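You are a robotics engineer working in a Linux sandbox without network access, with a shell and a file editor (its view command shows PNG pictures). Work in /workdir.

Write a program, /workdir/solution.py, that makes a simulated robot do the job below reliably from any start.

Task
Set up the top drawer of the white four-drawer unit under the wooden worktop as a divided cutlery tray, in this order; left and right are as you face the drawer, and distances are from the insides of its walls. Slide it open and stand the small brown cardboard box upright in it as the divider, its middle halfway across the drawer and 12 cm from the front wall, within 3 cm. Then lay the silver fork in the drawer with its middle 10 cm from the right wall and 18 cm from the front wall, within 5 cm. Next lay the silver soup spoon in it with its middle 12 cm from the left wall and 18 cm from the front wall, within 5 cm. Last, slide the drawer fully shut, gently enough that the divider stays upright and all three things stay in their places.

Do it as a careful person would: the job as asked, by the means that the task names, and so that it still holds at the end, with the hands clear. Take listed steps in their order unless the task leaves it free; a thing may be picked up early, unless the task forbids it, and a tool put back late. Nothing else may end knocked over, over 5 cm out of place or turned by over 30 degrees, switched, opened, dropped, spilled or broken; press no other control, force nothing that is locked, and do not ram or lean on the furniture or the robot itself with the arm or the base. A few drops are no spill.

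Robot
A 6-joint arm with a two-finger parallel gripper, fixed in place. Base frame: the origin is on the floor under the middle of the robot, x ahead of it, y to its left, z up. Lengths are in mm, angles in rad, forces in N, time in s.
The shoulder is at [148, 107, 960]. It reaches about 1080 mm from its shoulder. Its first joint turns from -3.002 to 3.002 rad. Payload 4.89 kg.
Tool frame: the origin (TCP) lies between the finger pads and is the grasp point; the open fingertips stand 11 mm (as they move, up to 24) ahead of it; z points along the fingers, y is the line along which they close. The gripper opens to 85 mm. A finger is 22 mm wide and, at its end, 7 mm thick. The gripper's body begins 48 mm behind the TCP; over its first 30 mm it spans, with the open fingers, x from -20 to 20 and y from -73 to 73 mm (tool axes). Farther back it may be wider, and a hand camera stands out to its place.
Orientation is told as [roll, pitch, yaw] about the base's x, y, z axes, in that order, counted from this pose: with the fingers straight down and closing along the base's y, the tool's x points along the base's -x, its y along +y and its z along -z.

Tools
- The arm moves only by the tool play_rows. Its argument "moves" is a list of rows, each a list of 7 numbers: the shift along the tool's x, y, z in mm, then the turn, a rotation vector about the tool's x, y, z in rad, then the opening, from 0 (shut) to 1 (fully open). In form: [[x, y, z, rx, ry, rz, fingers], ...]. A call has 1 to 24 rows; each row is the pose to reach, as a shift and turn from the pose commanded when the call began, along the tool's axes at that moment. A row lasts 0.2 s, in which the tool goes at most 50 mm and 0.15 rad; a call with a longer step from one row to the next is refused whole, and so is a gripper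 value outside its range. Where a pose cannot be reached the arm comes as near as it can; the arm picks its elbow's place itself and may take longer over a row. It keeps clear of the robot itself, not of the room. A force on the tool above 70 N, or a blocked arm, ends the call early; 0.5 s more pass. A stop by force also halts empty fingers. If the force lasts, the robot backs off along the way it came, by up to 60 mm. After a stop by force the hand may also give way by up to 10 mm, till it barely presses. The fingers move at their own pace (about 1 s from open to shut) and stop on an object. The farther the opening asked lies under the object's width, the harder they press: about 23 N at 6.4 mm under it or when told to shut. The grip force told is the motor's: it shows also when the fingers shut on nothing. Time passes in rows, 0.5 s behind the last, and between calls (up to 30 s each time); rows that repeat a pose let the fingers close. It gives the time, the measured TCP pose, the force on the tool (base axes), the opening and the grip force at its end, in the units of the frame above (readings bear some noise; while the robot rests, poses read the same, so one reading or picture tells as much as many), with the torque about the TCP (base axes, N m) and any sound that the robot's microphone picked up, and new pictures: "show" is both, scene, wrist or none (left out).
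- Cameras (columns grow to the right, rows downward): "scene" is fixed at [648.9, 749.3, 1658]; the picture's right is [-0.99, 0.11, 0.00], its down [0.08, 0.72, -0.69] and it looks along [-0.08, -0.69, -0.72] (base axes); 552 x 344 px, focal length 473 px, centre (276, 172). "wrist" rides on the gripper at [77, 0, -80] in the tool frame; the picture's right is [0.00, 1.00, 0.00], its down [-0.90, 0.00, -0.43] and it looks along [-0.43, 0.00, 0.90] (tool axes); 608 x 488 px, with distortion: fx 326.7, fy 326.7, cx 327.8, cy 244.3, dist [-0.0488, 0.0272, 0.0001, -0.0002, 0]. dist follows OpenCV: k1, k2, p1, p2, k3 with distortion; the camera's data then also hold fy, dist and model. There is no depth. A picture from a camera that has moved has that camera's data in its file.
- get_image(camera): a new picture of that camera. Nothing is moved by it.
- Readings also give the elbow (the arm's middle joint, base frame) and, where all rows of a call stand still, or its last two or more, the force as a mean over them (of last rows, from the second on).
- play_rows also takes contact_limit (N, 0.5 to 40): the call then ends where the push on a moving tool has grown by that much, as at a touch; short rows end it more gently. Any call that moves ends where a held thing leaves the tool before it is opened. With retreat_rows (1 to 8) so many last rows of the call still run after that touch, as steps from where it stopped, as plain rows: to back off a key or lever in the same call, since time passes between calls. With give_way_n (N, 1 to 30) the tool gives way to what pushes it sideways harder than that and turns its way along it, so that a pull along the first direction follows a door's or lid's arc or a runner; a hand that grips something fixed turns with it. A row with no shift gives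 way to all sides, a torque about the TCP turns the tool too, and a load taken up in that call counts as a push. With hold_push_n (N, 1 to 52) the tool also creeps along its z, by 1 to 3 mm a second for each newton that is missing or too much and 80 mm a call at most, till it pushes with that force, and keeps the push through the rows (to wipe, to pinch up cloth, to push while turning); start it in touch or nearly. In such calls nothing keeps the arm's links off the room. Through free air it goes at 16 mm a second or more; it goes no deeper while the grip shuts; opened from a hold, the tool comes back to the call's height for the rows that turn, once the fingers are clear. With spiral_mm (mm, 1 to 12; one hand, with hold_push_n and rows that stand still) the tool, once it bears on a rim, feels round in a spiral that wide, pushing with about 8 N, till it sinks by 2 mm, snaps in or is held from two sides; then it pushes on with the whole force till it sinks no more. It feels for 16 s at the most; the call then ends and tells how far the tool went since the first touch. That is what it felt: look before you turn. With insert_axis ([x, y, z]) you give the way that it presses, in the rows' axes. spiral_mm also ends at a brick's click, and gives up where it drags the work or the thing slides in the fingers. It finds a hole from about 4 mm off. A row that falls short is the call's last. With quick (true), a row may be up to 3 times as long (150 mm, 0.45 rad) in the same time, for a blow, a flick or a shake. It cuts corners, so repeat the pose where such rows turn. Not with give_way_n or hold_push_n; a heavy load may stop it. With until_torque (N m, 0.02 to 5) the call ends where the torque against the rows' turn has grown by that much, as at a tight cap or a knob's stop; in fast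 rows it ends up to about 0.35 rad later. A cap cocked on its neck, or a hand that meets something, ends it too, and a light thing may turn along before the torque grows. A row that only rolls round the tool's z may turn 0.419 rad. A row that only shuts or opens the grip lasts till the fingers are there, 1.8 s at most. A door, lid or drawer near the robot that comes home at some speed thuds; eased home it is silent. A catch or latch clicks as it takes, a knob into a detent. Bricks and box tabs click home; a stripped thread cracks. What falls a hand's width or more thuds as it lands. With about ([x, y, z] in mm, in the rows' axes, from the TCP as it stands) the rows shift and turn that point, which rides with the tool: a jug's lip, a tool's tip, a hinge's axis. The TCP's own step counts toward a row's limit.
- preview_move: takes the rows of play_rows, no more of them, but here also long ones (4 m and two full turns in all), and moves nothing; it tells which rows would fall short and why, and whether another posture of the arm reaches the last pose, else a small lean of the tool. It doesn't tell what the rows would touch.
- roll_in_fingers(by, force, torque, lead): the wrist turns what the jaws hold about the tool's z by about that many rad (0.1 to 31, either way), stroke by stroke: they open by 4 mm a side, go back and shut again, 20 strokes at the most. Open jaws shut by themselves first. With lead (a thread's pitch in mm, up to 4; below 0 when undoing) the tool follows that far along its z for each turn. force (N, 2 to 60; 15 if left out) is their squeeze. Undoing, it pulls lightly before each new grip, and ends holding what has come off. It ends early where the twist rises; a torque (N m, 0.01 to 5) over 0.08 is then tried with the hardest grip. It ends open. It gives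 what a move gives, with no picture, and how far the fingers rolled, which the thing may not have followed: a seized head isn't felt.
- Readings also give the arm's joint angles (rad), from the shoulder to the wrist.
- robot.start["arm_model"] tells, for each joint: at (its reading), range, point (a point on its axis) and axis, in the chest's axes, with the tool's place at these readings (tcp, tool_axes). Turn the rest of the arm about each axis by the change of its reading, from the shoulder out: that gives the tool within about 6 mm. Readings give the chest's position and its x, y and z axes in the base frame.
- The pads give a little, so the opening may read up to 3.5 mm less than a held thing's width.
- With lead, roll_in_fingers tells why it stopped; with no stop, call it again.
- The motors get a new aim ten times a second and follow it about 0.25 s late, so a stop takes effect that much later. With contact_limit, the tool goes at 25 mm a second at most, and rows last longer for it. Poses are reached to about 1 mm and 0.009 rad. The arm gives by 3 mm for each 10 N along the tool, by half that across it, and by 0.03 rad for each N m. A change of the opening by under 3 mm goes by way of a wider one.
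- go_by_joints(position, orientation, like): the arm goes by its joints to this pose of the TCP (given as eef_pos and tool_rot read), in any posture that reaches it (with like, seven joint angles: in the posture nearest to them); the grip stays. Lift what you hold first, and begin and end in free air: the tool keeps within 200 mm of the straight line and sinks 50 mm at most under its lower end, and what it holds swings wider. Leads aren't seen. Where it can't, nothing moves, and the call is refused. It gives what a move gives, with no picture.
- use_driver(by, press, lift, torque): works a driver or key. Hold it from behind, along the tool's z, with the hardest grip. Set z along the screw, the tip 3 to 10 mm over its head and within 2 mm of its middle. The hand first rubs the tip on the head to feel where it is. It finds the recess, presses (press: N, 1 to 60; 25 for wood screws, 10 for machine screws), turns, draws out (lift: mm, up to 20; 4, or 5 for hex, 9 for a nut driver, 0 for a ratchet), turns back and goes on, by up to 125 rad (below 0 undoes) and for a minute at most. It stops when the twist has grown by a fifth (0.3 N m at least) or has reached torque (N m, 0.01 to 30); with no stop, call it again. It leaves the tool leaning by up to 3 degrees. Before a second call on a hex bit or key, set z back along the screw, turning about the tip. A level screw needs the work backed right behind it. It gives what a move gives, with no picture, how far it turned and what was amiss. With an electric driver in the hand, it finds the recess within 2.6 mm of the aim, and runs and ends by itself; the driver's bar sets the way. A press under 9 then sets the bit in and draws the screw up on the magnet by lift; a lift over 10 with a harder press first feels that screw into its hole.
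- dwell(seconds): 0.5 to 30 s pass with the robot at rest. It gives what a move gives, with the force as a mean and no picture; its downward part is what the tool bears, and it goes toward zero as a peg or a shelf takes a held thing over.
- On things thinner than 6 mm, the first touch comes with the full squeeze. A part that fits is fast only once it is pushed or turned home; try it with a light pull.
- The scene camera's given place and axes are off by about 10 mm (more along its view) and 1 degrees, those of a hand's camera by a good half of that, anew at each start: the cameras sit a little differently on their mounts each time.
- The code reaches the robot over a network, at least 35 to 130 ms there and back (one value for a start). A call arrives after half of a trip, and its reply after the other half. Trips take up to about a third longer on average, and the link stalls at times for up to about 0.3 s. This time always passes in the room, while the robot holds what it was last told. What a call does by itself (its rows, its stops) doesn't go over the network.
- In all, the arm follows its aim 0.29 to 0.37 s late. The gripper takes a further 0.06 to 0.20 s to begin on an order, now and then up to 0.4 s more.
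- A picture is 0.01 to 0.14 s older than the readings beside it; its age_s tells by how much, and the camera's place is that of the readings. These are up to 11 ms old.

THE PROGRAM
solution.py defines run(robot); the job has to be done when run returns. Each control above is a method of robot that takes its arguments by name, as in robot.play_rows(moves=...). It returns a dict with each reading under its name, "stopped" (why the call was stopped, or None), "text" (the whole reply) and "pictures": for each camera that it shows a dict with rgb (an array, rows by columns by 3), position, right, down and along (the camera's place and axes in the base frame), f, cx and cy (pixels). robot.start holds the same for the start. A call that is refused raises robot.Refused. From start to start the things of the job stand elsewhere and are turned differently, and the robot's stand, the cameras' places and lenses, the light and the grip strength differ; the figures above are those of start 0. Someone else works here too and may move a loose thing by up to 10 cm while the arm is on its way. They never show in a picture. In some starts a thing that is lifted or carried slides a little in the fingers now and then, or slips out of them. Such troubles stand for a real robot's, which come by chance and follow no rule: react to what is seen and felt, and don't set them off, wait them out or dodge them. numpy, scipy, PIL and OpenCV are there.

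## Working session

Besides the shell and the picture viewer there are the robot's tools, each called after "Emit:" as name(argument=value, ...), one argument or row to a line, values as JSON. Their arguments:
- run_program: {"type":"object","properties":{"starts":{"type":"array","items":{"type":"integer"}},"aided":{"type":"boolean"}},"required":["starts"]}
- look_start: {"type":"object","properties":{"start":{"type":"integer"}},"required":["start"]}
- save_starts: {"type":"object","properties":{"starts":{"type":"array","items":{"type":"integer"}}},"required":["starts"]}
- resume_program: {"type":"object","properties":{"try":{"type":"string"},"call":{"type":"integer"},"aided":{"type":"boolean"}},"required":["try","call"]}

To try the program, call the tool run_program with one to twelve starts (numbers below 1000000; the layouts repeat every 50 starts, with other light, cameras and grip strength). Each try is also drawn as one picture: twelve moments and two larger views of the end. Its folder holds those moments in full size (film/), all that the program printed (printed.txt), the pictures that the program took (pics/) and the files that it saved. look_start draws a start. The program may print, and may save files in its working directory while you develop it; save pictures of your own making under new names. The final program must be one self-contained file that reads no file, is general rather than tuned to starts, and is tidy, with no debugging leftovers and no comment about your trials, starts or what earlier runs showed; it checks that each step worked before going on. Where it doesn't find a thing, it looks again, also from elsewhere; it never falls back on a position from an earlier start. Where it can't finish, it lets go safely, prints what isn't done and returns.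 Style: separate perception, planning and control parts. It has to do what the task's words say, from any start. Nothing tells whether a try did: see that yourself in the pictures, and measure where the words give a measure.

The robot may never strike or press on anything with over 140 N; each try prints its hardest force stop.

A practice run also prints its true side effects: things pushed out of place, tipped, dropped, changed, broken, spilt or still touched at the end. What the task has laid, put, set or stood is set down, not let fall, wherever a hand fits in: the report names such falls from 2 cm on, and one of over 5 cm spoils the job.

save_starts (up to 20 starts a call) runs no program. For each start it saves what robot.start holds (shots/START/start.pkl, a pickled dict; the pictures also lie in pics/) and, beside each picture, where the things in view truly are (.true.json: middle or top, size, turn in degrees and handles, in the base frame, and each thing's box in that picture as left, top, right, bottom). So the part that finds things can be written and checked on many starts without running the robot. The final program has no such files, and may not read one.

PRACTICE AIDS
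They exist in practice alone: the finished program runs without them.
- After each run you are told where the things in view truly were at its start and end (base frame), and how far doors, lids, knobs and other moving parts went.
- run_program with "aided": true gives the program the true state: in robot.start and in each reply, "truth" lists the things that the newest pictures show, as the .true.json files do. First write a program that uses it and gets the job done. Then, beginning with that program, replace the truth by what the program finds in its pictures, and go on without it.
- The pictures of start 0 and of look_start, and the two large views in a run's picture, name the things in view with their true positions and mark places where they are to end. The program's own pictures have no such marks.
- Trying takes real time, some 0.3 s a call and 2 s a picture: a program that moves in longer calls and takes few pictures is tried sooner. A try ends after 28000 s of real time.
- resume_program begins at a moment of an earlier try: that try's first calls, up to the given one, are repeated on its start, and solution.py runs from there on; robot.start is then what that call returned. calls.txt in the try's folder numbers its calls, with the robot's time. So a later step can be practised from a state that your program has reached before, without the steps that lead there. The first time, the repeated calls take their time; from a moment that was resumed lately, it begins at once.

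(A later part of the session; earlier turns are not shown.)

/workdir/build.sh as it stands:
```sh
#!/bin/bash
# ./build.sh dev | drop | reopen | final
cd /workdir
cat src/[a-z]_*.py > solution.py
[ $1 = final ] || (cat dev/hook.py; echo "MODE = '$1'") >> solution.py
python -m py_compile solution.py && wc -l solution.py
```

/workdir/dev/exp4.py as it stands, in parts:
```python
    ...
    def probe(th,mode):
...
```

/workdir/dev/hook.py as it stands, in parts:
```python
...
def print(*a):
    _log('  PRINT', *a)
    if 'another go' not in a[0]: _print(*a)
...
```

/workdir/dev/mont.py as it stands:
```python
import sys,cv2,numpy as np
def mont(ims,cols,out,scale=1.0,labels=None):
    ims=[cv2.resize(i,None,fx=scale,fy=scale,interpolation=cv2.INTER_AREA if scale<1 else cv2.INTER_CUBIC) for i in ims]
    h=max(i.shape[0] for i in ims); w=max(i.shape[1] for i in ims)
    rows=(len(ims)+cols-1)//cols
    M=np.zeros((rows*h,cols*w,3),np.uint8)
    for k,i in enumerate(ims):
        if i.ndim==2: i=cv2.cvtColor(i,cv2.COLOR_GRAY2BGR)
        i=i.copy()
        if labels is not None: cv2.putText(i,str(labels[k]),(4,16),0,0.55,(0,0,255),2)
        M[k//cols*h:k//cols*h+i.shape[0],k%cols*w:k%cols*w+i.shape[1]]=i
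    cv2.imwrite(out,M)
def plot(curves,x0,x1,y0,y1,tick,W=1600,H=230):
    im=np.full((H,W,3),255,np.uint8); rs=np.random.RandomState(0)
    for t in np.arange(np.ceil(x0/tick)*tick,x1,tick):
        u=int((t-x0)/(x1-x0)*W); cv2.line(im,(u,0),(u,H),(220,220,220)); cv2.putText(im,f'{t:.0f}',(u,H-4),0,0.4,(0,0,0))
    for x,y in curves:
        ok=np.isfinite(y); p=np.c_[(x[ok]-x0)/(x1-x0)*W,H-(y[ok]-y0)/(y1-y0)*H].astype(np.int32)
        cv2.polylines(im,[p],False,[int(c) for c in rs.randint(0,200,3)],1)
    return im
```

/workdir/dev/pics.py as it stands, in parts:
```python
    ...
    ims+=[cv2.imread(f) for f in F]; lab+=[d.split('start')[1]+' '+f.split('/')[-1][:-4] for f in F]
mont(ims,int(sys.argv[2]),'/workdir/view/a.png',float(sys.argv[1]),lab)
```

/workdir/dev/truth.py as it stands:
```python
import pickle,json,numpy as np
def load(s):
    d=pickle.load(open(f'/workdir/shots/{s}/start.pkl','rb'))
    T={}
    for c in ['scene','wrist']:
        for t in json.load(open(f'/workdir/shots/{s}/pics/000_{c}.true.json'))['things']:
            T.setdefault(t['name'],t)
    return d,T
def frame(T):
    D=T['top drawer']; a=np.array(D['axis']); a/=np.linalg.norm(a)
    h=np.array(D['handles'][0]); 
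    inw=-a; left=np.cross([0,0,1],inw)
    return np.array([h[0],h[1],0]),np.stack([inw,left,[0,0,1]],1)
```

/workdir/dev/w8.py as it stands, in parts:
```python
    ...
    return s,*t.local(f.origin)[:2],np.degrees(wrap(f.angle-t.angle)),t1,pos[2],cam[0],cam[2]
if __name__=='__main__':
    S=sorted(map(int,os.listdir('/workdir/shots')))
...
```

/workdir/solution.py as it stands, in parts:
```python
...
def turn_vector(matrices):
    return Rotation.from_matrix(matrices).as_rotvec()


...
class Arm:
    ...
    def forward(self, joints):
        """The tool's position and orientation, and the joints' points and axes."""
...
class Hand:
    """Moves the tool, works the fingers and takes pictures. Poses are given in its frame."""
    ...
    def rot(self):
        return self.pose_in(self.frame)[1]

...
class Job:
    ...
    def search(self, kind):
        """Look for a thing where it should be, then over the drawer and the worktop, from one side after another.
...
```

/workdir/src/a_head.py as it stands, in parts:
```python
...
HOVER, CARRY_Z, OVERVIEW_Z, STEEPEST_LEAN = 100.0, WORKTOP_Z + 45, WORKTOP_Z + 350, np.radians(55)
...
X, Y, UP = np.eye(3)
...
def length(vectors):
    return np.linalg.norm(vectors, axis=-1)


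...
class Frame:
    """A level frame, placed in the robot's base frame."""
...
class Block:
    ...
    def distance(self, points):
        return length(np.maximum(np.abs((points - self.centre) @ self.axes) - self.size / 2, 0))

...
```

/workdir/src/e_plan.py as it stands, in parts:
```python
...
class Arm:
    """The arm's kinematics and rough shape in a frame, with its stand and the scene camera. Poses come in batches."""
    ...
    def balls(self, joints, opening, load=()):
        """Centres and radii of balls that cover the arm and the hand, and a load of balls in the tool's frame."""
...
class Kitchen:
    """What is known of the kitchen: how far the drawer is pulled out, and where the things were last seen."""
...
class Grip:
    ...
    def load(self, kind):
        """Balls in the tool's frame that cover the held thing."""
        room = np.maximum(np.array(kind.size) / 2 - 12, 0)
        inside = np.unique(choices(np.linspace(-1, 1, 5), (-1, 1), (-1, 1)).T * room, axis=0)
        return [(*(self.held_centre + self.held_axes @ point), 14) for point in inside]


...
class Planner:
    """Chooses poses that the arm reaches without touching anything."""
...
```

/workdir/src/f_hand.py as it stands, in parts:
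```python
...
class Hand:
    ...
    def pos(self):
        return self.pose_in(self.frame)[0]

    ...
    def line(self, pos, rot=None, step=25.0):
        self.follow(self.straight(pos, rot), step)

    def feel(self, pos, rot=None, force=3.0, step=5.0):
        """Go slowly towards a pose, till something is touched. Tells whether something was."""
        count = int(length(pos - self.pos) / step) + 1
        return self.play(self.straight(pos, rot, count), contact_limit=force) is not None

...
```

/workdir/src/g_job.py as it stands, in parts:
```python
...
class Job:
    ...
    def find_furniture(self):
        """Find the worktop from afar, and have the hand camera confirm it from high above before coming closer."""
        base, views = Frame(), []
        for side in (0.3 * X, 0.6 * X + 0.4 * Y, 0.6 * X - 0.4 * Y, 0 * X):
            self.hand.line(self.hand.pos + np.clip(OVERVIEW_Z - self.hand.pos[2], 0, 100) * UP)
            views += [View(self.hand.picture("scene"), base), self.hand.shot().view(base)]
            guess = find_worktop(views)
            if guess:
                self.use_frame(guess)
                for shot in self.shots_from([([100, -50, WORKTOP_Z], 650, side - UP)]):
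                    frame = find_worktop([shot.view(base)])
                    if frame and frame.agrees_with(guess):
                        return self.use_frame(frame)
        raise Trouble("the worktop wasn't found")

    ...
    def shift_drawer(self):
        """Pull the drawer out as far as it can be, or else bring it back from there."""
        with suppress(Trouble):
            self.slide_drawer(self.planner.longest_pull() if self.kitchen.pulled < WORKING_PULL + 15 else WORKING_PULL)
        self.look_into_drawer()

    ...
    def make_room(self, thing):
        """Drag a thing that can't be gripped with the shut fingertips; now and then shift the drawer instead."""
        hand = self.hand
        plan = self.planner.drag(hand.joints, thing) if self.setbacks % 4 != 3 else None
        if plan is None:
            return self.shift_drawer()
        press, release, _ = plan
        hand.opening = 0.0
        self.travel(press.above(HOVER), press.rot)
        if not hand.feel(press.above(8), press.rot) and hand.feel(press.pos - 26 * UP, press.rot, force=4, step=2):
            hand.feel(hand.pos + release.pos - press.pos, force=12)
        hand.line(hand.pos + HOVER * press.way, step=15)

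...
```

```bash
cd /workdir && cat runs/026_start316/log.txt | cut -c1-400; cat runs/026_start316/calls.txt | cut -c1-300; python dev/sum.py 026; grep -A7 "DRAG" runs/026_start314/log.txt | grep -v "face>" | sed -E "s/put_away>have_a_go>move>(make_room>)*//" | cut -c1-130; grep "SEEN" runs/026_start314/log.txt | cut -c1-170 | sed -n 5,14p
```

```text
1 1.1 look_round>find_furniture 4  pos [30.8, -471.0, 1212.9] F [-0.7, -0.6, 0.4] w 85.2 ff 0.1  ["out of reach, approached as far as the arm can: row 2 (row 2: the arm would meet the robot's body; short by 9.0 mm and 0.0 rad)"]
  PRINT Stopped: the arm fell short of a pose. Not done: finding the drawer and the things, opening the drawer, standing the box in it, laying the fork in it, laying the spoon in it, shutting the drawer.
cpu 0
1 1.1 s play_rows
026_314 [0.8,-0.3,0.0]0.06 sh26 cpu94 DRAG ! DRAG ! b30r30 DRAG ! DRAG ! f30 DRAG ! DRAG ! s30s12 | b(-1,0,795,t0) f(2,-1,770,t0) s(-1,-2,769,t13) | e6 f@23:12mm,1d,t0/0
026_316  sh0 cpu0 ! |  | e0
  DRAG box [192.0, -100.1, 946.0] -90 by [0.0, -55.0, 0.0] lean 35 at [187.3, -128.1, 1010.0]
26 84.0 travel 24  pos [145.7, -118.9, 1110.3] F [0.6, -0.5, -0.7] w 0.2 ff 34.5  
27 84.9 travel 1  pos [155.8, -128.0, 1109.4] F [1.3, 0.2, -0.3] w 0.2 ff 34.5  
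28 89.6 make_room 20 3.0 pos [184.1, -128.1, 1018.0] F [-0.4, 0.4, 0.3] w 0.2 ff 34.7  
29 91.9 make_room 18 4 pos [185.3, -128.3, 1007.8] F [0.4, 0.8, 0.7] w 0.2 ff 32.7 stopped in row 9: the force on the tool changed
30 95.0 make_room 12 12 pos [185.1, -184.0, 1007.1] F [0.4, 0.6, -0.7] w 0.2 ff 34.7  
31 97.1 make_room 7  pos [153.5, -183.5, 1107.3] F [-0.3, 0.0, 1.0] w 0.2 ff 34.7  
  PRINT The box needs another go: dragged.
--
  DRAG box [192.1, -101.5, 946.0] -91 by [0.0, -55.0, 0.0] lean 35 at [187.0, -129.5, 1010.0]
35 121.3 travel 24  pos [156.0, -130.9, 1110.0] F [0.1, 0.7, 0.7] w 0.1 ff 27.8  
36 126.0 make_room 20 3.0 pos [185.3, -128.8, 1017.7] F [0.4, -0.4, 0.6] w 0.1 ff 28.4  
37 128.3 make_room 17 4 pos [185.2, -128.8, 1007.6] F [0.7, 0.3, 1.5] w 0.1 ff 33.2 stopped in row 9: the force on the tool change
38 131.2 make_room 11 12 pos [185.7, -184.6, 1007.3] F [0.1, -0.2, -0.3] w 0.1 ff 28.1  
39 133.2 make_room 7  pos [154.2, -184.4, 1107.5] F [-0.1, -0.4, 0.0] w 0.1 ff 28.7  
  PRINT The box needs another go: dragged.
40 134.7 put_away>have_a_go>let_go 1  pos [154.2, -184.6, 1107.5] F [0.3, -0.1, 0.2] w 24.0 ff 0.0  
--
  DRAG fork [84.5, -28.6, 921.0] -41 by [27.5, -47.6, 0.0] lean 20 at [86.6, -28.6, 960.3]
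56 182.6 travel 9  pos [70.8, -28.9, 1059.6] F [-0.1, 0.5, 1.1] w 0.0 ff 31.6  
57 187.1 make_room 19 3.0 pos [85.3, -28.3, 968.5] F [0.6, 0.2, 0.2] w 0.0 ff 31.1  
58 190.5 make_room 18 4 pos [86.0, -28.4, 946.9] F [0.4, -0.1, 1.0] w 0.0 ff 32.8 stopped in row 14: the force on the tool changed
59 193.6 make_room 12 12 pos [114.0, -76.9, 947.4] F [0.4, -0.1, 0.6] w 0.0 ff 31.3  
60 195.7 make_room 7  pos [95.6, -75.4, 1047.0] F [-0.1, 0.0, -0.2] w 0.0 ff 31.1  
  PRINT The fork needs another go: dragged.
61 197.0 put_away>have_a_go>let_go 1  pos [95.6, -75.4, 1047.1] F [0.0, 0.1, -0.8] w 24.0 ff 0.1  
--
  DRAG fork [101.0, -57.1, 921.0] -41 by [27.5, -47.6, 0.0] lean 20 at [103.2, -57.1, 960.3]
66 217.5 travel 8  pos [85.6, -59.1, 1061.2] F [0.4, -0.0, 0.4] w 0.1 ff 34.2  
67 222.0 make_room 19 3.0 pos [103.1, -56.3, 968.1] F [-0.7, 0.3, 0.2] w 0.1 ff 34.3  
68 225.3 make_room 17 4 pos [102.8, -57.0, 946.6] F [0.6, -0.1, 1.2] w 0.1 ff 32.8 stopped in row 14: the force on the tool change
69 228.4 make_room 12 12 pos [129.8, -104.3, 947.5] F [-0.3, 0.1, 1.0] w 0.1 ff 34.2  
70 230.5 make_room 7  pos [112.0, -104.4, 1047.2] F [-0.2, -0.5, 0.4] w 0.1 ff 34.4  
  PRINT The fork needs another go: dragged.
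71 231.8 put_away>have_a_go>let_go 1  pos [112.0, -104.4, 1047.5] F [-0.6, 0.7, 0.1] w 24.0 ff 0.1  
--
  DRAG spoon [192.1, -239.4, 919.0] -42 by [-55.0, 0.0, 0.0] lean 35 at [187.3, -239.4, 956.0]
93 287.4 travel 11  pos [155.9, -239.9, 1054.9] F [-0.1, -0.1, 0.2] w 0.0 ff 34.0  
94 292.1 make_room 20 3.0 pos [185.7, -240.2, 964.0] F [0.1, -0.1, -0.8] w 0.0 ff 34.1  
95 294.8 make_room 18 4 pos [186.5, -240.1, 951.0] F [-0.6, 0.1, 0.9] w 0.0 ff 33.6 stopped in row 11: the force on the tool chang
96 297.9 make_room 12 12 pos [131.2, -239.5, 950.7] F [-0.4, -0.3, 0.6] w 0.0 ff 34.7  
97 300.0 make_room 7  pos [99.8, -239.5, 1050.7] F [-0.4, -0.1, -0.4] w 0.0 ff 34.4  
  PRINT The spoon needs another go: dragged.
98 301.5 put_away>have_a_go>let_go 1  pos [99.8, -239.3, 1050.8] F [-0.1, 0.1, -0.2] w 24.1 ff 0.2  
--
  DRAG spoon [192.3, -238.7, 919.0] -43 by [-55.0, 0.0, 0.0] lean 35 at [188.1, -236.3, 956.0]
103 320.3 travel 14  pos [161.9, -220.4, 1053.7] F [-0.1, -0.4, 0.4] w 0.0 ff 34.7  
104 324.8 make_room 19 3.0 pos [186.3, -235.7, 964.2] F [0.8, 0.2, -0.6] w 0.0 ff 34.9  
105 327.5 make_room 18 4 pos [187.0, -235.3, 950.5] F [0.0, 0.7, 0.5] w 0.0 ff 32.5 stopped in row 11: the force on the tool chang
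106 330.6 make_room 12 12 pos [132.5, -235.3, 950.0] F [-1.3, 0.2, -0.8] w 0.0 ff 35.1  
107 332.7 make_room 7  pos [103.5, -220.7, 1049.9] F [0.4, -0.5, 0.2] w 0.0 ff 34.7  
  PRINT The spoon needs another go: dragged.
108 334.0 put_away>have_a_go>let_go 1  pos [103.4, -220.7, 1050.1] F [0.3, 0.6, -0.1] w 24.3 ff 0.1  
  SEEN [('spoon', [191.4, -238.7, 919.0], -43, 18), ('box', [192.1, -101.5, 946.0], -91, 72), ('fork', [85.0, -28.6, 921.0], -41, 22)]
  SEEN [('box', [192.0, -104.3, 946.0], -91, 72), ('spoon', [192.1, -239.4, 919.0], -42, 18), ('fork', [84.5, -28.6, 921.0], -41, 22)]
  SEEN [('box', [-183.0, 0.9, 796.0], -1, 72)]
  SEEN [('fork', [101.0, -57.1, 921.0], -41, 22)]
  SEEN [('box', [-183.4, 1.2, 796.0], 0, 72)]
  SEEN [('fork', [121.2, -92.9, 921.0], -40, 22)]
  SEEN [('box', [-185.4, 1.1, 796.0], 1, 72)]
  SEEN [('box', [-182.8, -0.9, 796.0], 0, 72), ('fork', [-125.9, -125.0, 771.0], 1, 22)]
  SEEN [('spoon', [192.3, -238.7, 919.0], -43, 18)]
  SEEN [('box', [-183.1, 0.2, 796.0], 1, 72), ('fork', [-120.0, -123.0, 771.0], 0, 22)]
```

View /workdir/runs/026_start316/film.png

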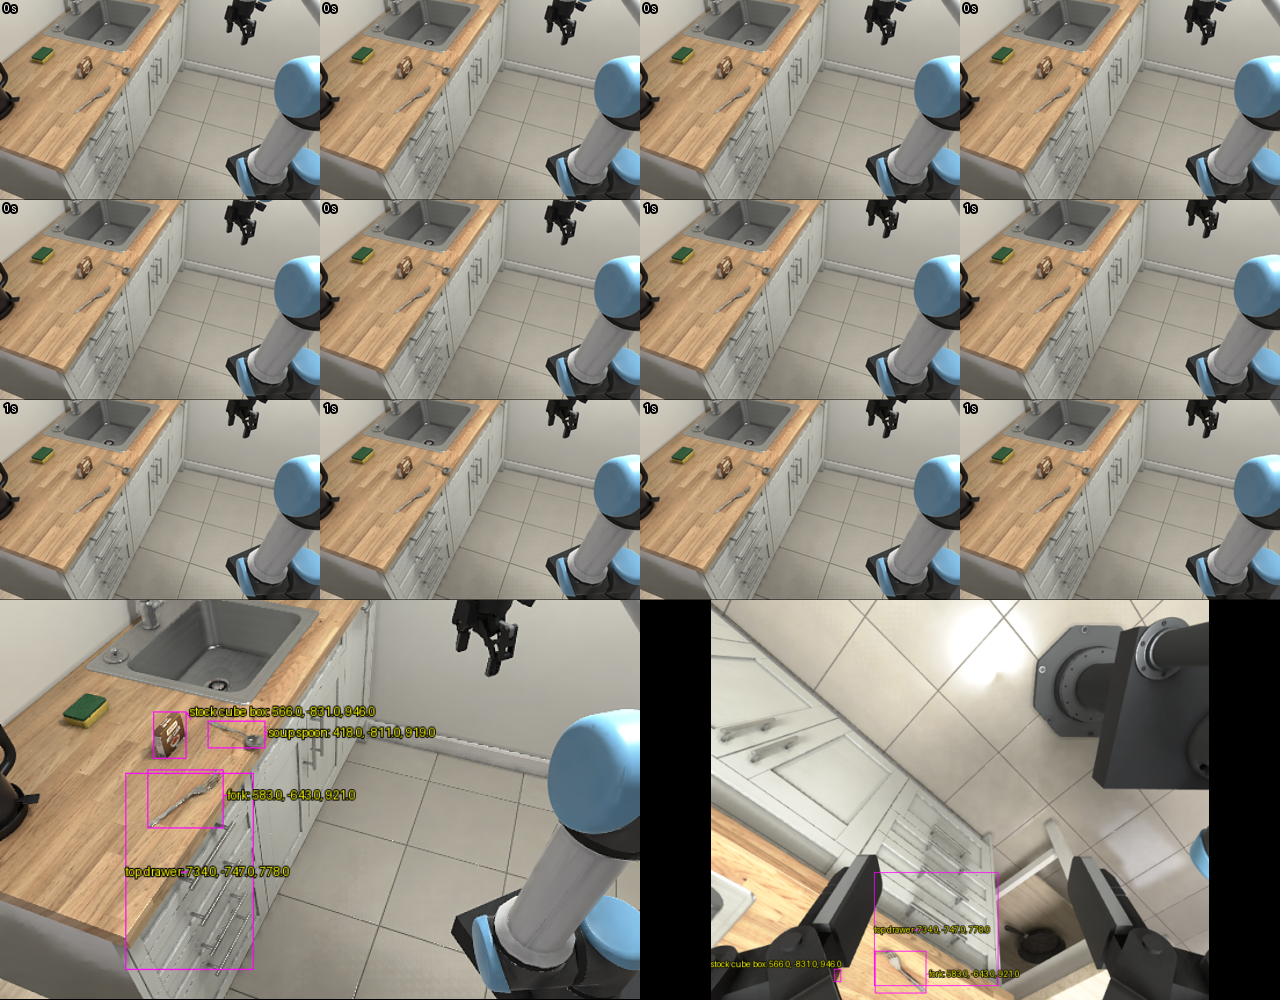

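```bash
cd /workdir && python - <<'E'
p='src/g_job.py'; s=open(p).read()
s=s.replace('''            self.hand.line(self.hand.pos + np.clip(OVERVIEW_Z - self.hand.pos[2], 0, 100) * UP)
''','''            with suppress(Trouble):
                self.hand.line(self.hand.pos + np.clip(OVERVIEW_Z - self.hand.pos[2], 0, 100) * UP)
''')
s=s.replace('''            hand.feel(hand.pos + release.pos - press.pos, force=12)
''','''            pressed = hand.pos - 2 * UP
            hand.line(pressed)
            hand.feel(pressed + release.pos - press.pos, force=15)
''')
open(p,'w').write(s)
E
./build.sh drag; cat > dev/dr.sh <<'E'
#!/bin/bash
grep -A12 "DRAG" /workdir/runs/$1/log.txt | grep "DRAG\|make_room [0-9]* 15\|make_room 1 \|shot " | sed -E "s/put_away>have_a_go>//; s/(move>)?(make_room>)*//; s/find>search>shots_from//; s/[][(),']//g; s/\.[0-9]( |$)/\1/g" | cut -c1-130
E
chmod +x dev/dr.sh
```

```text
1663 solution.py
```

Emit:
run_program(
  starts=[316,314],
  aided=true,
)

```text
start 316: the program ran to its end; ended at 547 s after 205 calls; force stops 0; side effects: none; picture: runs/027_start316/film.png
truly, at the start (base frame, mm): top drawer middle [734.0, -747.0, 778.0], slid to 0.0 (shut 0.0, open 475.0); stock cube box middle [566.0, -831.0, 946.0], turned -135.0 degrees; fork middle [583.0, -643.0, 921.0], turned -157.0 degrees; soup spoon middle [418.0, -811.0, 919.0], turned 119.0 degrees
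truly, at the end (base frame, mm): top drawer middle [734.0, -747.0, 778.0], slid to -0.0 (shut 0.0, open 475.0)
truly, parts that move: top drawer slides from 0 (shut) to 475 (open) mm: 0 at the start, 0 to 364.3 on the way, -0 at the end; kettle switch turns from 0 (shut) to 14 (open) degrees: 0 at the start, 0 to 0 on the way, 0 at the end; second drawer slides from 0 (shut) to 475 (open) mm: 0 at the start, 0 to 0 on the way, 0 at the end; third drawer slides from 0 (shut) to 475 (open) mm: 0 at the start, 0 to 0 on the way, 0 at the end; kettle lid turns from 0 (shut) to 82 (open) degrees: -0 at the start, -0 to -0 on the way, -0 at the end
The cutlery tray is set up and the drawer is shut.

start 314: the program ran to its end; ended at 489 s after 176 calls; force stops 0; side effects: none; picture: runs/027_start314/film.png
truly, at the start (base frame, mm): top drawer middle [641.0, 911.0, 778.0], slid to 0.0 (shut 0.0, open 475.0); stock cube box middle [675.0, 803.0, 946.0], turned -45.0 degrees; fork middle [548.0, 777.0, 921.0], turned 4.0 degrees; soup spoon middle [772.0, 704.0, 919.0], turned 2.0 degrees
truly, at the end (base frame, mm): top drawer middle [641.0, 911.0, 778.0], slid to 0.0 (shut 0.0, open 475.0)
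truly, parts that move: top drawer slides from 0 (shut) to 475 (open) mm: 0 at the start, 0 to 370 on the way, 0 at the end; kettle switch turns from 0 (shut) to 14 (open) degrees: 0 at the start, 0 to 0 on the way, 0 at the end; second drawer slides from 0 (shut) to 475 (open) mm: 0 at the start, 0 to 0 on the way, 0 at the end; third drawer slides from 0 (shut) to 475 (open) mm: 0 at the start, 0 to 0 on the way, 0 at the end
The cutlery tray is set up and the drawer is shut.
```

```bash
cd /workdir && python dev/sum.py 027; dev/dr.sh 027_start316; dev/dr.sh 027_start314; head -8 runs/027_start316/log.txt | cut -c1-250
```

```text
027_314 [0.6,-0.5,0.0]0.06 sh34 cpu93 DRAG ! DRAG ! b30r30 ! b0 DRAG ! DRAG ! f30 ! f0 DRAG ! DRAG ! s30 | b(-2,0,795,t0) f(-0,1,770,t0) s(-1,2,769,t17) | e9
027_316 [1.3,-0.7,0.0]0.09 sh41 cpu115 DRAG ! DRAG ! b14r10 ! b38 b49 ! b50r10 DRAG ! DRAG ! f0 DRAG ! DRAG ! s10 | b(1,0,795,t0) f(-1,-0,770,t0) s(-2,-2,769,t17) | e6
  DRAG box 184 -178 946 -90 by -55 0 0 lean 35 at 179 -150 1010
42 107 move>make_room>make_room 1  pos 178 -149 1007 F 0 1 4 w 0 ff 23  
43 110 move>make_room>make_room 11 15 pos 123 -149 1003 F 0 0 0 w 0 ff 26  
48 shot 13 wrist  stock 138 -177 922 -90 90 fork 63 -33 921 -112 0 soup  65 -268 919 164 0
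  DRAG box 137 -178 922 -91 by 0 55 0 lean 20 at 140 -150 962
52 136 move>make_room>make_room 1  pos 139 -151 960 F 1 1 3 w 0 ff 23  
53 139 move>make_room>make_room 12 15 pos 141 -96 959 F -1 -1 8 w 0 ff 23  
57 shot 14 wrist  stock 139 -123 922 -90 90 fork 63 -33 921 -112 0 soup  65 -268 919 164 0
  DRAG fork 63 -34 921 -112 by 0 55 0 lean 1 at 54 -28 958
113 303 move>make_room>make_room 1  pos 55 -29 944 F 0 1 4 w 0 ff 25  
114 306 move>make_room>make_room 12 15 pos 55 24 944 F -0 -2 5 w 0 ff 23  
118 shot 25 wrist  stock -177 0 795 180 0 fork 64 21 921 -112 0 soup  65 -268 919 164 0
  DRAG fork 64 20 921 -112 by 0 55 0 lean 1 at 55 25 958
124 339 move>make_room>make_room 1  pos 55 25 945 F -0 -0 1 w 0 ff 26  
125 342 move>make_room>make_room 11 15 pos 56 80 944 F 1 -2 7 w 0 ff 23  
129 shot 27 wrist  stock -177 0 795 180 0 fork 64 76 921 -112 0 soup  65 -268 919 164 0
  DRAG spoon 66 -269 919 163 by 0 55 0 lean 20 at 68 -269 956
152 407 move>make_room>make_room 1  pos 67 -269 951 F 0 -0 4 w 0 ff 25  
153 410 move>make_room>make_room 11 15 pos 67 -217 950 F -0 -1 6 w 0 ff 23  
157 shot 32 wrist  stock -177 0 795 180 0 fork -118 -123 770 180 0 soup  64 -218 919 165 17
  DRAG spoon 67 -218 919 164 by 0 55 0 lean 20 at 68 -219 956
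163 441 move>make_room>make_room 1  pos 68 -218 951 F -1 -0 4 w 0 ff 26  
164 444 move>make_room>make_room 11 15 pos 67 -165 947 F -0 -0 -0 w 0 ff 26  
168 shot 34 wrist  stock -177 0 795 180 0 fork -118 -123 770 180 0 soup  62 -196 919 169 17
  DRAG box 191 -99 946 -89 by 0 -55 0 lean 35 at 187 -127 1010
30 89 move>make_room>make_room 1  pos 185 -126 1007 F 0 -1 2 w 0 ff 32  
31 92 move>make_room>make_room 11 15 pos 185 -182 1002 F -1 -0 0 w 0 ff 34  
35 shot 9 wrist  stock 192 -98 946 -90 0 fork 84 -27 921 -41 0 soup  190 -238 919 -43 0
  DRAG box 193 -98 946 -90 by 0 -55 0 lean 35 at 188 -126 1010
39 122 move>make_room>make_room 1  pos 186 -126 1007 F -0 -0 2 w 0 ff 32  
40 125 move>make_room>make_room 12 15 pos 186 -181 1003 F 0 -0 0 w 0 ff 28  
44 shot 10 wrist  stock 192 -96 946 -90 0 fork 84 -27 921 -41 0 soup  190 -238 919 -43 0
  DRAG fork 84 -27 921 -41 by 27 -47 0 lean 20 at 86 -26 960
74 216 move>make_room>make_room 1  pos 85 -27 947 F -0 0 2 w 0 ff 33  
75 219 move>make_room>make_room 12 15 pos 112 -73 946 F -0 1 5 w 0 ff 33  
79 shot 15 wrist  stock -183 0 795 0 0 fork 111 -74 921 -41 0 soup  190 -238 919 -43 0
  DRAG fork 111 -75 921 -41 by 0 55 0 lean 20 at 113 -74 960
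85 250 move>make_room>make_room 1  pos 112 -74 946 F -0 0 3 w 0 ff 33  
86 253 move>make_room>make_room 11 15 pos 112 -21 946 F -0 -0 6 w 0 ff 32  
90 shot 17 wrist  stock -183 0 795 0 0 fork 110 -21 921 -41 0 soup  190 -238 919 -43 0
  DRAG spoon 185 -231 919 -41 by -55 0 0 lean 35 at 181 -233 956
128 364 move>make_room>make_room 1  pos 180 -234 935 F -0 -0 2 w 0 ff 34  
129 367 move>make_room>make_room 11 15 pos 126 -233 935 F 4 -0 7 w 0 ff 34  
133 shot 25 wrist  stock -183 0 795 0 0 fork -122 -122 770 0 0 soup  185 -149 919 -28 13
  DRAG spoon 185 -150 919 -27 by -47 -27 0 lean 35 at 181 -147 956
139 398 move>make_room>make_room 1  pos 180 -147 950 F 0 -0 2 w 0 ff 32  
140 401 move>make_room>make_room 11 15 pos 133 -174 946 F -0 -0 0 w 0 ff 31  
144 shot 27 wrist  stock -183 0 795 0 0 fork -122 -122 770 0 0 soup  178 -153 919 -27 17
1 1.1 look_round>find_furniture 4  pos [30.8, -471.0, 1212.9] F [-0.7, -0.6, 0.4] w 85.2 ff 0.1  ["out of reach, approached as far as the arm can: row 2 (row 2: the arm would meet the robot's body; short by 9.0 mm and 0.0 rad)"]
2 shot 0 scene look_round>find_furniture [('stock', [566.0, -831.0, 946.0], -135, 0), ('fork', [583.0, -643.0, 921.0], -157, 0), ('soup ', [418.0, -811.0, 919.0], 119, 0)]
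3 shot 1 wrist look_round>find_furniture [('stock', [566.0, -831.0, 946.0], -135, 0), ('fork', [583.0, -643.0, 921.0], -157, 0), ('soup ', [418.0, -811.0, 919.0], 119, 0)]
FRAME error [-9.9, -19.8, 0.0] 1.0 mount [0.0, 0.0, 0.0] [0.0, 0.0, 0.0]
4 3.5 look_round>find_furniture>shots_from>face>travel 22  pos [-438.8, -275.4, 1215.4] F [0.2, 0.3, 0.0] w 85.2 ff 0.1  ["out of reach, approached as far as the arm can: row 1 (row 1: the arm would meet the robot's body; short by 32.0 mm and 0.087 r
5 4.4 look_round>find_furniture 2  pos [-438.9, -275.5, 1215.2] F [-0.0, -0.3, 0.3] w 85.2 ff 0.1  ["out of reach, approached as far as the arm can: row 1 (row 1: the arm would meet the robot's body; short by 22.0 mm and 0.0 rad)"]
6 shot 2 scene look_round>find_furniture [('stock', [193.1, -162.5, 946.0], -91, 0), ('fork', [74.7, -15.4, 921.0], -113, 0), ('soup ', [72.7, -250.9, 919.0], 163, 0)]
7 shot 3 wrist look_round>find_furniture [('stock', [193.1, -162.5, 946.0], -91, 0), ('fork', [74.7, -15.4, 921.0], -113, 0), ('soup ', [72.7, -250.9, 919.0], 163, 0)]
```

```bash
cd /workdir && sed -n 5,24p runs/027_start316/log.txt | grep -v shot\  | cut -c1-420; grep -l "would meet" runs/*/log.txt; python - <<'E'
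import sys; sys.path.insert(0,'/workdir/dev')
from lib import *
for s in range(50):
    d,T=truth.load(s); a=Arm(d,Frame()); P=Planner(a,Kitchen())
    q=np.array(d['joint angles'])[length(d['arm_model']['axis'])>.5]
    c,r=a.balls(q[None],85.); cl=[(b.distance(c)-r).min() for b in a.stand]
    if min(cl)<120: print(s,d['eef_pos'],q.round(2),np.round(cl),d['elbow'],a.shoulder.round())
E
```

```text
4 3.5 look_round>find_furniture>shots_from>face>travel 22  pos [-438.8, -275.4, 1215.4] F [0.2, 0.3, 0.0] w 85.2 ff 0.1  ["out of reach, approached as far as the arm can: row 1 (row 1: the arm would meet the robot's body; short by 32.0 mm and 0.087 rad)"]
5 4.4 look_round>find_furniture 2  pos [-438.9, -275.5, 1215.2] F [-0.0, -0.3, 0.3] w 85.2 ff 0.1  ["out of reach, approached as far as the arm can: row 1 (row 1: the arm would meet the robot's body; short by 22.0 mm and 0.0 rad)"]
FRAME error [-9.9, -19.8, 0.0] 1.0 mount [0.0, 0.0, 0.0] [0.0, 0.0, 0.0]
8 7.4 look_round>find_furniture>shots_from>face>travel 21  pos [-438.9, -275.5, 1215.3] F [-0.2, -0.7, -0.4] w 85.2 ff 0.1  ["out of reach, approached as far as the arm can: row 1 (row 1: the arm would meet the robot's body; short by 37.0 mm and 0.087 rad)"]
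9 8.3 look_round>find_furniture 2  pos [-438.9, -275.5, 1215.3] F [-0.3, 0.1, -0.1] w 85.2 ff 0.1  ["out of reach, approached as far as the arm can: row 1 (row 1: the arm would meet the robot's body; short by 22.0 mm and 0.0 rad)"]
FRAME error [-9.9, -19.8, 0.0] 1.0 mount [0.0, 0.0, 0.0] [0.0, 0.0, 0.0]
12 13.6 look_round>find_furniture>shots_from>face>travel 15  pos [-159.7, 103.0, 1363.0] F [0.0, 0.4, 0.2] w 85.2 ff 0.1  
FRAME error [-9.9, 8.5, 0.0] -1.0 mount [0.0, 0.0, 0.0] [0.0, 0.0, 0.0]
14 18.8 look_round>survey>shots_from>face>travel 14  pos [49.2, -256.5, 1115.1] F [-0.4, 0.3, -0.7] w 85.2 ff 0.0  
16 21.9 look_round>survey>shots_from>face>travel 10  pos [75.3, 62.1, 1145.6] F [-0.7, -0.7, -0.1] w 85.2 ff 0.0  
18 27.0 look_round>survey>shots_from>face>travel 20  pos [42.4, -44.6, 1136.9] F [-0.1, 0.4, -0.3] w 85.2 ff 0.1  
20 31.2 look_round>survey>shots_from>face>travel 16  pos [101.7, -11.7, 1108.7] F [0.1, 0.9, 0.4] w 85.2 ff 0.2  
runs/011_start27/log.txt
runs/026_start316/log.txt
runs/027_start316/log.txt
0 [526.5, -210.0, 1125.0] [-0.69  0.    1.61  1.62  1.57 -0.69] [468.  44. 225. 798.] [64.8, 2.3, 1383.3] [ 60.   0. 960.]
1 [497.2, -18.0, 1210.8] [-0.35 -0.16  1.54  1.38  1.57 -0.35] [499.  41. 219. 550.] [0.6, 31.6, 1379.9] [ 60.   0. 960.]
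2 [450.6, -370.4, 1167.2] [-1.01  0.07  1.44  1.51  1.57 -1.01] [461.  38. 224. 594.] [82.5, -20.9, 1385.7] [ 60.   0. 960.]
3 [561.5, 146.9, 1156.5] [0.03 0.03 1.5  1.54 1.57 0.03] [505.  51. 225. 412.] [72.0, 7.6, 1385.9] [ 60.   0. 960.]
4 [212.2, 474.9, 1164.9] [ 0.99 -0.03  1.54  1.52  1.57  0.99] [460.  26. 225. 424.] [46.8, -4.1, 1385.8] [ 60.  -0. 960.]
5 [469.9, 232.9, 1178.0] [ 0.23 -0.09  1.57  1.48  1.57  0.23] [472.  15. 223. 749.] [21.2, -3.2, 1385.0] [ 60.   0. 960.]
6 [528.6, 186.2, 1135.2] [ 0.11 -0.01  1.6   1.59  1.57  0.11] [478.  38. 225. 364.] [50.9, 7.6, 1385.3] [ 60.   0. 960.]
7 [350.3, -331.8, 1119.8] [-1.16 -0.17  1.78  1.61  1.57 -1.16] [360.  57. 199. 566.] [39.4, 64.5, 1380.2] [ 60.   0. 960.]
8 [566.7, 104.7, 1190.8] [-0.06  0.02  1.42  1.45  1.57 -0.06] [505.  49. 225. 418.] [69.5, 7.8, 1383.6] [ 60.  -0. 960.]
9 [379.0, 304.5, 1160.0] [ 0.45 -0.17  1.68  1.51  1.57  0.45] [422. -14. 217. 458.] [-6.6, -22.1, 1380.3] [ 60.   0. 960.]
10 [425.8, -370.8, 1170.3] [-1.05  0.03  1.47  1.5   1.57 -1.05] [450.  40. 225. 612.] [73.0, -8.7, 1385.9] [ 60.  -0. 960.]
11 [527.8, -208.3, 1147.5] [-0.68  0.    1.56  1.56  1.57 -0.68] [485.  44. 225. 483.] [66.4, 4.7, 1383.4] [ 60.  -0. 960.]
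12 [267.1, 378.1, 1137.0] [ 0.75 -0.2   1.76  1.57  1.57  0.75] [390. -40. 197. 642.] [-4.1, -52.0, 1376.5] [ 60.   0. 960.]
13 [324.9, -441.9, 1108.7] [-1.29  0.02  1.64  1.66  1.57 -1.29] [378.  39. 225. 445.] [67.9, -7.7, 1385.2] [ 60.  -0. 960.]
14 [405.6, 226.5, 1211.2] [ 0.25 -0.22  1.59  1.37  1.57  0.25] [462.  -6. 215. 298.] [-32.4, -16.2, 1375.8] [ 60.   0. 960.]
15 [273.3, 428.7, 1143.6] [ 0.83 -0.08  1.64  1.57  1.57  0.83] [424.   6. 224. 585.] [34.7, -21.1, 1383.7] [ 60.  -0. 960.]
16 [605.4, -206.6, 1124.4] [-0.6   0.18  1.42  1.6   1.57 -0.6 ] [498.  71. 218. 507.] [127.5, -35.9, 1376.8] [ 60.  -0. 960.]
17 [551.7, 98.7, 1171.9] [-0.07 -0.02  1.52  1.5   1.57 -0.07] [505.  39. 225. 344.] [52.6, 10.2, 1385.0] [ 60.   0. 960.]
18 [556.6, -67.5, 1216.4] [-0.41 -0.    1.39  1.38  1.57 -0.41] [505.  43. 225. 740.] [60.3, 5.7, 1385.0] [ 60.  -0. 960.]
19 [446.2, 214.2, 1142.0] [ 0.2  -0.17  1.73  1.56  1.57  0.2 ] [428.   3. 219. 715.] [-12.0, -8.3, 1380.5] [ 60.   0. 960.]
20 [127.0, -456.9, 1180.7] [-1.72 -0.11  1.58  1.47  1.57 -1.72] [418.  -6. 222. 512.] [73.7, 47.6, 1381.5] [ 60.   0. 960.]
21 [454.9, -214.7, 1130.8] [-0.8  -0.15  1.74  1.59  1.57 -0.8 ] [423.  64. 218. 991.] [21.1, 48.5, 1377.8] [ 60.  -0. 960.]
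22 [441.4, 345.6, 1147.1] [0.47 0.01 1.55 1.56 1.57 0.47] [457.  45. 225. 831.] [61.4, 10.1, 1383.8] [ 60.  -0. 960.]
23 [599.3, -89.3, 1129.8] [-0.41  0.09  1.51  1.6   1.57 -0.41] [503.  59. 223. 447.] [98.6, -8.8, 1383.3] [ 60.   0. 960.]
24 [-219.4, -744.1, 1125.3] [-2.1   0.81  0.46  1.27  1.57 -2.1 ] [375. -40. 136. 884.] [-87.6, -268.6, 1253.7] [ 60.  -0. 960.]
25 [376.2, -250.4, 1152.8] [-1.01 -0.26  1.77  1.51  1.57 -1.01] [395.  67. 188. 444.] [7.9, 98.8, 1369.2] [ 60.   0. 960.]
26 [189.9, -443.5, 1183.1] [-1.58 -0.11  1.57  1.46  1.57 -1.58] [414.  25. 222. 833.] [65.7, 46.7, 1382.6] [ 60.   0. 960.]
27 [429.4, -185.8, 1129.5] [-0.79 -0.24  1.81  1.57  1.57 -0.79] [406.  69. 192. 941.] [-5.1, 78.6, 1371.0] [ 60.   0. 960.]
28 [494.9, 7.6, 1176.0] [-0.3  -0.18  1.65  1.47  1.57 -0.3 ] [484.  39. 218. 601.] [-11.0, 26.8, 1375.8] [ 60.  -0. 960.]
29 [178.4, -439.8, 1192.3] [-1.61 -0.13  1.56  1.44  1.57 -1.61] [420.  18. 222. 878.] [66.9, 52.9, 1381.8] [ 60.  -0. 960.]
30 [515.4, 68.0, 1154.5] [-0.15 -0.12  1.66  1.53  1.57 -0.15] [481.  27. 222. 899.] [8.8, 11.0, 1383.2] [ 60.   0. 960.]
31 [164.8, 489.3, 1206.7] [ 1.09 -0.01  1.42  1.41  1.57  1.09] [500.  32. 225. 516.] [53.3, -1.4, 1387.2] [ 60.   0. 960.]
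32 [356.5, 261.9, 1175.5] [ 0.38 -0.28  1.72  1.44  1.57  0.38] [414. -27. 185. 814.] [-50.9, -36.8, 1370.5] [ 60.  -0. 960.]
33 [454.5, 328.1, 1144.7] [0.43 0.01 1.56 1.57 1.57 0.43] [458.  43. 225. 301.] [60.7, 8.0, 1385.2] [ 60.   0. 960.]
34 [396.6, 235.0, 1214.7] [ 0.28 -0.23  1.59  1.36  1.57  0.28] [462.  -9. 214. 439.] [-35.6, -19.1, 1376.8] [ 60.  -0. 960.]
35 [178.1, -400.6, 1132.9] [-1.61 -0.23  1.8   1.57  1.57 -1.61] [350.  13. 205. 935.] [69.3, 96.1, 1370.9] [ 60.  -0. 960.]
36 [394.3, 197.8, 1152.5] [ 0.18 -0.3   1.8   1.5   1.57  0.18] [405.  -6. 188. 619.] [-67.3, -15.9, 1363.7] [ 60.  -0. 960.]
37 [491.9, -355.4, 1139.9] [-0.93  0.12  1.45  1.57  1.57 -0.93] [464.  43. 222. 984.] [98.6, -34.8, 1382.3] [ 60.  -0. 960.]
38 [419.9, 425.8, 1123.4] [0.63 0.12 1.5  1.61 1.57 0.63] [464.  87. 222. 925.] [94.5, 35.3, 1381.6] [ 60.  -0. 960.]
39 [462.5, -316.4, 1216.0] [-0.93  0.02  1.36  1.38  1.57 -0.93] [498.  42. 225. 607.] [71.5, -2.6, 1385.0] [ 60.   0. 960.]
40 [511.5, 174.5, 1109.5] [ 0.09 -0.06  1.71  1.66  1.57  0.09] [447.  27. 224. 802.] [33.7, 4.0, 1384.9] [ 60.   0. 960.]
41 [407.7, -397.2, 1186.0] [-1.11  0.05  1.41  1.46  1.57 -1.11] [460.  37. 224. 760.] [76.4, -16.6, 1381.6] [ 60.   0. 960.]
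42 [514.6, 259.5, 1162.8] [0.26 0.03 1.48 1.52 1.57 0.26] [494.  53. 225. 594.] [74.0, 8.4, 1385.5] [ 60.   0. 960.]
43 [505.0, 342.7, 1145.5] [0.42 0.13 1.43 1.56 1.57 0.42] [495.  89. 222. 609.] [106.3, 27.9, 1383.7] [ 60.  -0. 960.]
44 [338.3, -332.4, 1208.7] [-1.19 -0.17  1.56  1.39  1.57 -1.19] [435.  56. 219. 372.] [40.4, 70.6, 1381.3] [ 60.   0. 960.]
45 [472.9, 34.4, 1176.1] [-0.25 -0.23  1.69  1.46  1.57 -0.25] [470.  41. 214. 469.] [-34.5, 32.1, 1373.8] [ 60.   0. 960.]
46 [527.5, 189.2, 1211.1] [0.12 0.   1.4  1.4  1.57 0.12] [505.  42. 225. 600.] [59.7, 9.0, 1383.8] [ 60.  -0. 960.]
47 [166.4, -444.5, 1203.4] [-1.63 -0.12  1.53  1.41  1.57 -1.63] [432.  12. 222. 500.] [71.0, 50.9, 1381.8] [ 60.   0. 960.]
48 [109.7, -423.8, 1112.0] [-1.77 -0.2   1.83  1.63  1.57 -1.78] [342. -24. 216. 734.] [85.3, 84.4, 1378.7] [ 60.   0. 960.]
49 [559.6, -32.6, 1130.1] [-0.34 -0.02  1.62  1.6   1.57 -0.34] [498.  41. 225. 539.] [54.3, 10.7, 1381.5] [ 60.   0. 960.]
```

```bash
cd /workdir && cat src/[a-z]_*.py > solution.py && cat >> solution.py <<'E'

def run(robot):
    h = Hand(robot); print(robot.start["eef_pos"], robot.start["joint angles"])
    for d in ([0,0,10],[0,0,100]):
        r = robot.preview_move(moves=[np.r_[(np.array(d)*k/3) @ h.rot, 0,0,0,1].tolist() for k in (1,2,3)])
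        print({k: v for k, v in r.items() if k != 'pictures'})
    arm = Arm(robot.start, Frame())
    for q2, q3 in ((0.0,1.6),(-0.2,1.6),(-0.2,1.2),(0.2,1.2),(0.0,1.0),(-0.2,0.8),(0.4,0.8)):
        q0 = h.joints; a = np.array([-1.2, q2, q3, q2+q3, np.pi/2, -1.2])
        qs = [q0 + [0.6,0,0,0,0,0], a] + [a + [-0.05*k,0,0,0,0,0] for k in range(1,23)]
        P, R = arm.forward(np.array(qs))[:2]
        r = robot.preview_move(moves=[np.r_[(p - h.pos) @ h.rot, turn_vector(h.rot.T @ x), 1].tolist() for p, x in zip(P, R)])
        t = r['text']; import re
        m = re.search(r'row (\d+)', t); k = int(m[1]) - 1 if m else None
        c, rad = arm.balls(np.array(qs), 85.)
        print(q2, q3, k, k and round(qs[k][0], 2), k and (arm.stand[1].distance(c[k]) - rad)[-6:].round(), t[:90])
E
```

```text
(no output)
```

Emit:
run_program(
  starts=[316],
  aided=true,
)

```text
start 316: the program ran to its end; ended at 0 s after 9 calls; force stops 0; side effects: none; picture: runs/028_start316/film.png
truly, at the start (base frame, mm): top drawer middle [734.0, -747.0, 778.0], slid to 0.0 (shut 0.0, open 475.0); stock cube box middle [566.0, -831.0, 946.0], turned -135.0 degrees; fork middle [583.0, -643.0, 921.0], turned -157.0 degrees; soup spoon middle [418.0, -811.0, 919.0], turned 119.0 degrees
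truly, at the end (base frame, mm): top drawer middle [734.0, -747.0, 778.0], slid to 0.0 (shut 0.0, open 475.0); stock cube box middle [566.0, -831.0, 946.0], turned -135.0 degrees; fork middle [583.0, -643.0, 921.0], turned -157.0 degrees; soup spoon middle [418.0, -811.0, 919.0], turned 119.0 degrees
truly, parts that move: top drawer slides from 0 (shut) to 475 (open) mm: 0 at the start, 0 to 0 on the way, 0 at the end
 'stock cube box', 'centre': [566.0, -831.0, 946.0], 'size': [88.0, 24.0, 72.0], 'yaw': -135.0, 'tilt': 0, 'foot_top_z': [910.0, 982.0]}, {'name': 'fork', 'centre': [583.0, -643.0, 921.0], 'size': [195.0, 25.0, 22.0], 'yaw': -157.0, 'tilt': 0, 'foot_top_z': [910.0, 932.0], 'handles': [[609.0, -632.0, 917.0]]}, {'name': 'soup spoon', 'centre': [418.0, -811.0, 919.0], 'size': [177.0, 45.0, 18.0], 'yaw': 119.0, 'tilt': 0, 'foot_top_z': [910.0, 928.0], 'handles': [[430.0, -833.0, 919.0]]}]}
{'stopped': None, 'text': "would fall short: row 2, 3 (row 2: the arm would meet the robot's body; short by 36.0 mm and 0.0 rad; another posture of the arm reaches the last pose)", 'would fall short': "row 2, 3 (row 2: the arm would meet the robot's body; short by 36.0 mm and 0.0 rad; another posture of the arm reaches the last pose)", 'truth': [{'name': 'top drawer', 'centre': [734.0, -747.0, 778.0], 'handles': [[561.0, -573.0, 796.0]], 'moves': 'slides', 'axis': [-0.71, 0.71, 0.0], 'now': 0.0, 'shut_open': [0.0, 475.0]}, {'name': 'stock cube box', 'centre': [566.0, -831.0, 946.0], 'size': [88.0, 24.0, 72.0], 'yaw': -135.0, 'tilt': 0, 'foot_top_z': [910.0, 982.0]}, {'name': 'fork', 'centre': [583.0, -643.0, 921.0], 'size': [195.0, 25.0, 22.0], 'yaw': -157.0, 'tilt': 0, 'foot_top_z': [910.0, 932.0], 'handles': [[609.0, -632.0, 917.0]]}, {'name': 'soup spoon', 'centre':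 [418.0, -811.0, 919.0], 'size': [177.0, 45.0, 18.0], 'yaw': 119.0, 'tilt': 0, 'foot_top_z': [910.0, 928.0], 'handles': [[430.0, -833.0, 919.0]]}]}
0.0 1.6 18 -2.05 [ 39. -28. -55.  -9.  41. 100.] would fall short: row 19, 20, 21, 22, 23, 24 (row 19: the arm would meet the robot's body;
-0.2 1.6 16 -1.95 [121.  36. -21. -60. -27.  53.] would fall short: row 17, 18, 19, 20, 21, 22, 23, 24 (row 17: the arm would meet the robot
-0.2 1.2 5 -1.4 [107.  59.  43.  52.  44. 169.] would fall short: row 6, 7, 8, 9, 10, 11, 12, 13, 14, 15, 16, 17, 18, 19, 20, 21, 22, 23, 
0.2 1.2 18 -2.05 [-36. -55. -18.  62. 111. 169.] would fall short: row 19, 20, 21, 22, 23, 24 (row 19: the arm would meet the robot's body;
0.0 1.0 8 -1.55 [ 42.  29.  31.  34.  53. 157.] would fall short: row 9, 10, 11, 12, 13, 14, 15, 16, 17, 18, 19, 20, 21, 22, 23, 24 (row 9
-0.2 0.8 15 -1.9 [120.  82.  32.  -8. -43.  78.] would fall short: row 16, 17, 19, 21, 22, 23, 24 (row 16: the arm would meet the robot's b
0.4 0.8 16 -1.95 [-60. -27.  58. 138. 186. 233.] would fall short: row 17, 18, 19, 20, 21, 22, 23, 24 (row 17: the arm would meet the robot
```

```bash
cd /workdir && cat src/[a-z]_*.py > solution.py && cat >> solution.py <<'E'

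def run(robot):
    import re, pickle
    h = Hand(robot); arm = Arm(robot.start, Frame()); rs = np.random.RandomState(0); out = []
    for n in range(420):
        q0 = h.joints
        q2, q3 = rs.uniform(-0.5, 0.7), rs.uniform(0.3, 1.9)
        a = np.array([rs.uniform(-0.6, 0.3), q2, q3, q2 + q3 + rs.uniform(-0.7, 0.4), np.pi/2 + rs.uniform(-.5, .5), rs.uniform(-2, 1)])
        d = np.array([-0.085, 0, 0, 0, 0, 0]) if n % 3 == 0 else np.array([0.12, 0, 0, 0, 0, 0]) if n % 6 == 1 else np.array([0, -0.05, 0, -0.05, 0, 0])
        if d[1]: a[:2] = rs.uniform(-1.6, 1.6), 0.3; a[3] = 0.3 + q3 - rs.uniform(-.3, .5)
        q1 = q0 + [0.8, 0, 0, 0, 0, 0]
        qs = np.array([q1, (q1 + a) / 2] + [a + d * k for k in range(22)])
        P, R = arm.forward(qs)[:2]
        try:
            r = robot.preview_move(moves=[np.r_[(p - h.pos) @ h.rot, turn_vector(h.rot.T @ x), 1].tolist() for p, x in zip(P, R)])
            out.append((qs, r['text']))
        except robot.Refused as e:
            out.append((qs, 'REFUSED ' + str(e)))
    pickle.dump((out, {k: v for k, v in robot.start.items()}), open('probe.pkl', 'wb'))
    print([t for q, t in out if 'fall short: row' not in t][:2])
E
```

```text
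(no output)
```

Emit:
run_program(
  starts=[316],
  aided=true,
)

```text
start 316: the program ran to its end; ended at 19 s after 420 calls; force stops 0; side effects: none; picture: runs/029_start316/film.png
truly, at the start (base frame, mm): top drawer middle [734.0, -747.0, 778.0], slid to 0.0 (shut 0.0, open 475.0); stock cube box middle [566.0, -831.0, 946.0], turned -135.0 degrees; fork middle [583.0, -643.0, 921.0], turned -157.0 degrees; soup spoon middle [418.0, -811.0, 919.0], turned 119.0 degrees
truly, at the end (base frame, mm): top drawer middle [734.0, -747.0, 778.0], slid to 0.0 (shut 0.0, open 475.0); stock cube box middle [566.0, -831.0, 946.0], turned -135.0 degrees; fork middle [583.0, -643.0, 921.0], turned -157.0 degrees; soup spoon middle [418.0, -811.0, 919.0], turned 119.0 degrees
truly, parts that move: top drawer slides from 0 (shut) to 475 (open) mm: 0 at the start, 0 to 0 on the way, 0 at the end
['every row is in reach', 'every row is in reach']
```

```bash
cd /workdir && cat > dev/p8.py <<'E'
from lib import *
import re,collections
out,start=pickle.load(open('/workdir/runs/029_start316/probe.pkl','rb')); arm=Arm(start,Frame())
free=[];hit=[];why=collections.Counter()
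for qs,t in out:
    m=re.search(r'\(row (\d+): ([^;]*);',t)
    if t.startswith('REF'): why[t[:40]]+=1; continue
    k=int(m[1])-1 if m else 24
    why[m[2] if m else 'ok']+=1
    free+=list(qs[2:k])
    if m and 'body' in m[2] and k>2: hit.append(qs[k])
free=np.array(free);hit=np.array(hit)
if __name__=='__main__':
    print(why,len(free),len(hit))
    cf,r=arm.balls(free,85.);ch,_=arm.balls(hit,85.)
    cl=np.min([(b.distance(ch)-r).min(1) for b in arm.stand[:3]],0); print(np.percentile(cl,[0,25,50,75,90,100]).round())
    import matplotlib; matplotlib.use('Agg'); import matplotlib.pyplot as plt
    fig,ax=plt.subplots(2,4,figsize=(16,8))
    g=np.stack(np.meshgrid(np.arange(-500,400,10.),np.arange(-600,300,10.)),-1)
    from scipy.spatial import cKDTree
    for a,z in zip(ax.ravel(),range(1200,2000,100)):
        p=np.dstack([g,np.full(g.shape[:2],z)]).reshape(-1,3); pen=np.full(len(p),1e9)
        for i in range(len(r)): pen=np.minimum(pen,cKDTree(cf[:,i]).query(p)[0]-r[i])
        a.imshow(np.clip(pen,-60,60).reshape(g.shape[:2]),extent=(-500,400,-600,300),origin='lower',cmap='RdBu_r'); a.set_title(z)
    plt.tight_layout(); plt.savefig('/workdir/view/a.png',dpi=70)
E
cd dev; python p8.py
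```

```text
Counter({"the arm would meet the robot's body": 228, 'ok': 164, 'joint 6 at its end (1 is at the shoulder)': 15, "the arm can't take that pose from this posture": 8, 'joint 3 at its end (1 is at the shoulder)': 4, 'the arm is stretched': 1}) 7264 227
[-80. -67. -37.  10.  38. 167.]Traceback (most recent call last):
  File "/workdir/dev/p8.py", line 17, in <module>
    import matplotlib; matplotlib.use('Agg'); import matplotlib.pyplot as plt
    ^^^^^^^^^^^^^^^^^
ModuleNotFoundError: No module named 'matplotlib'
```

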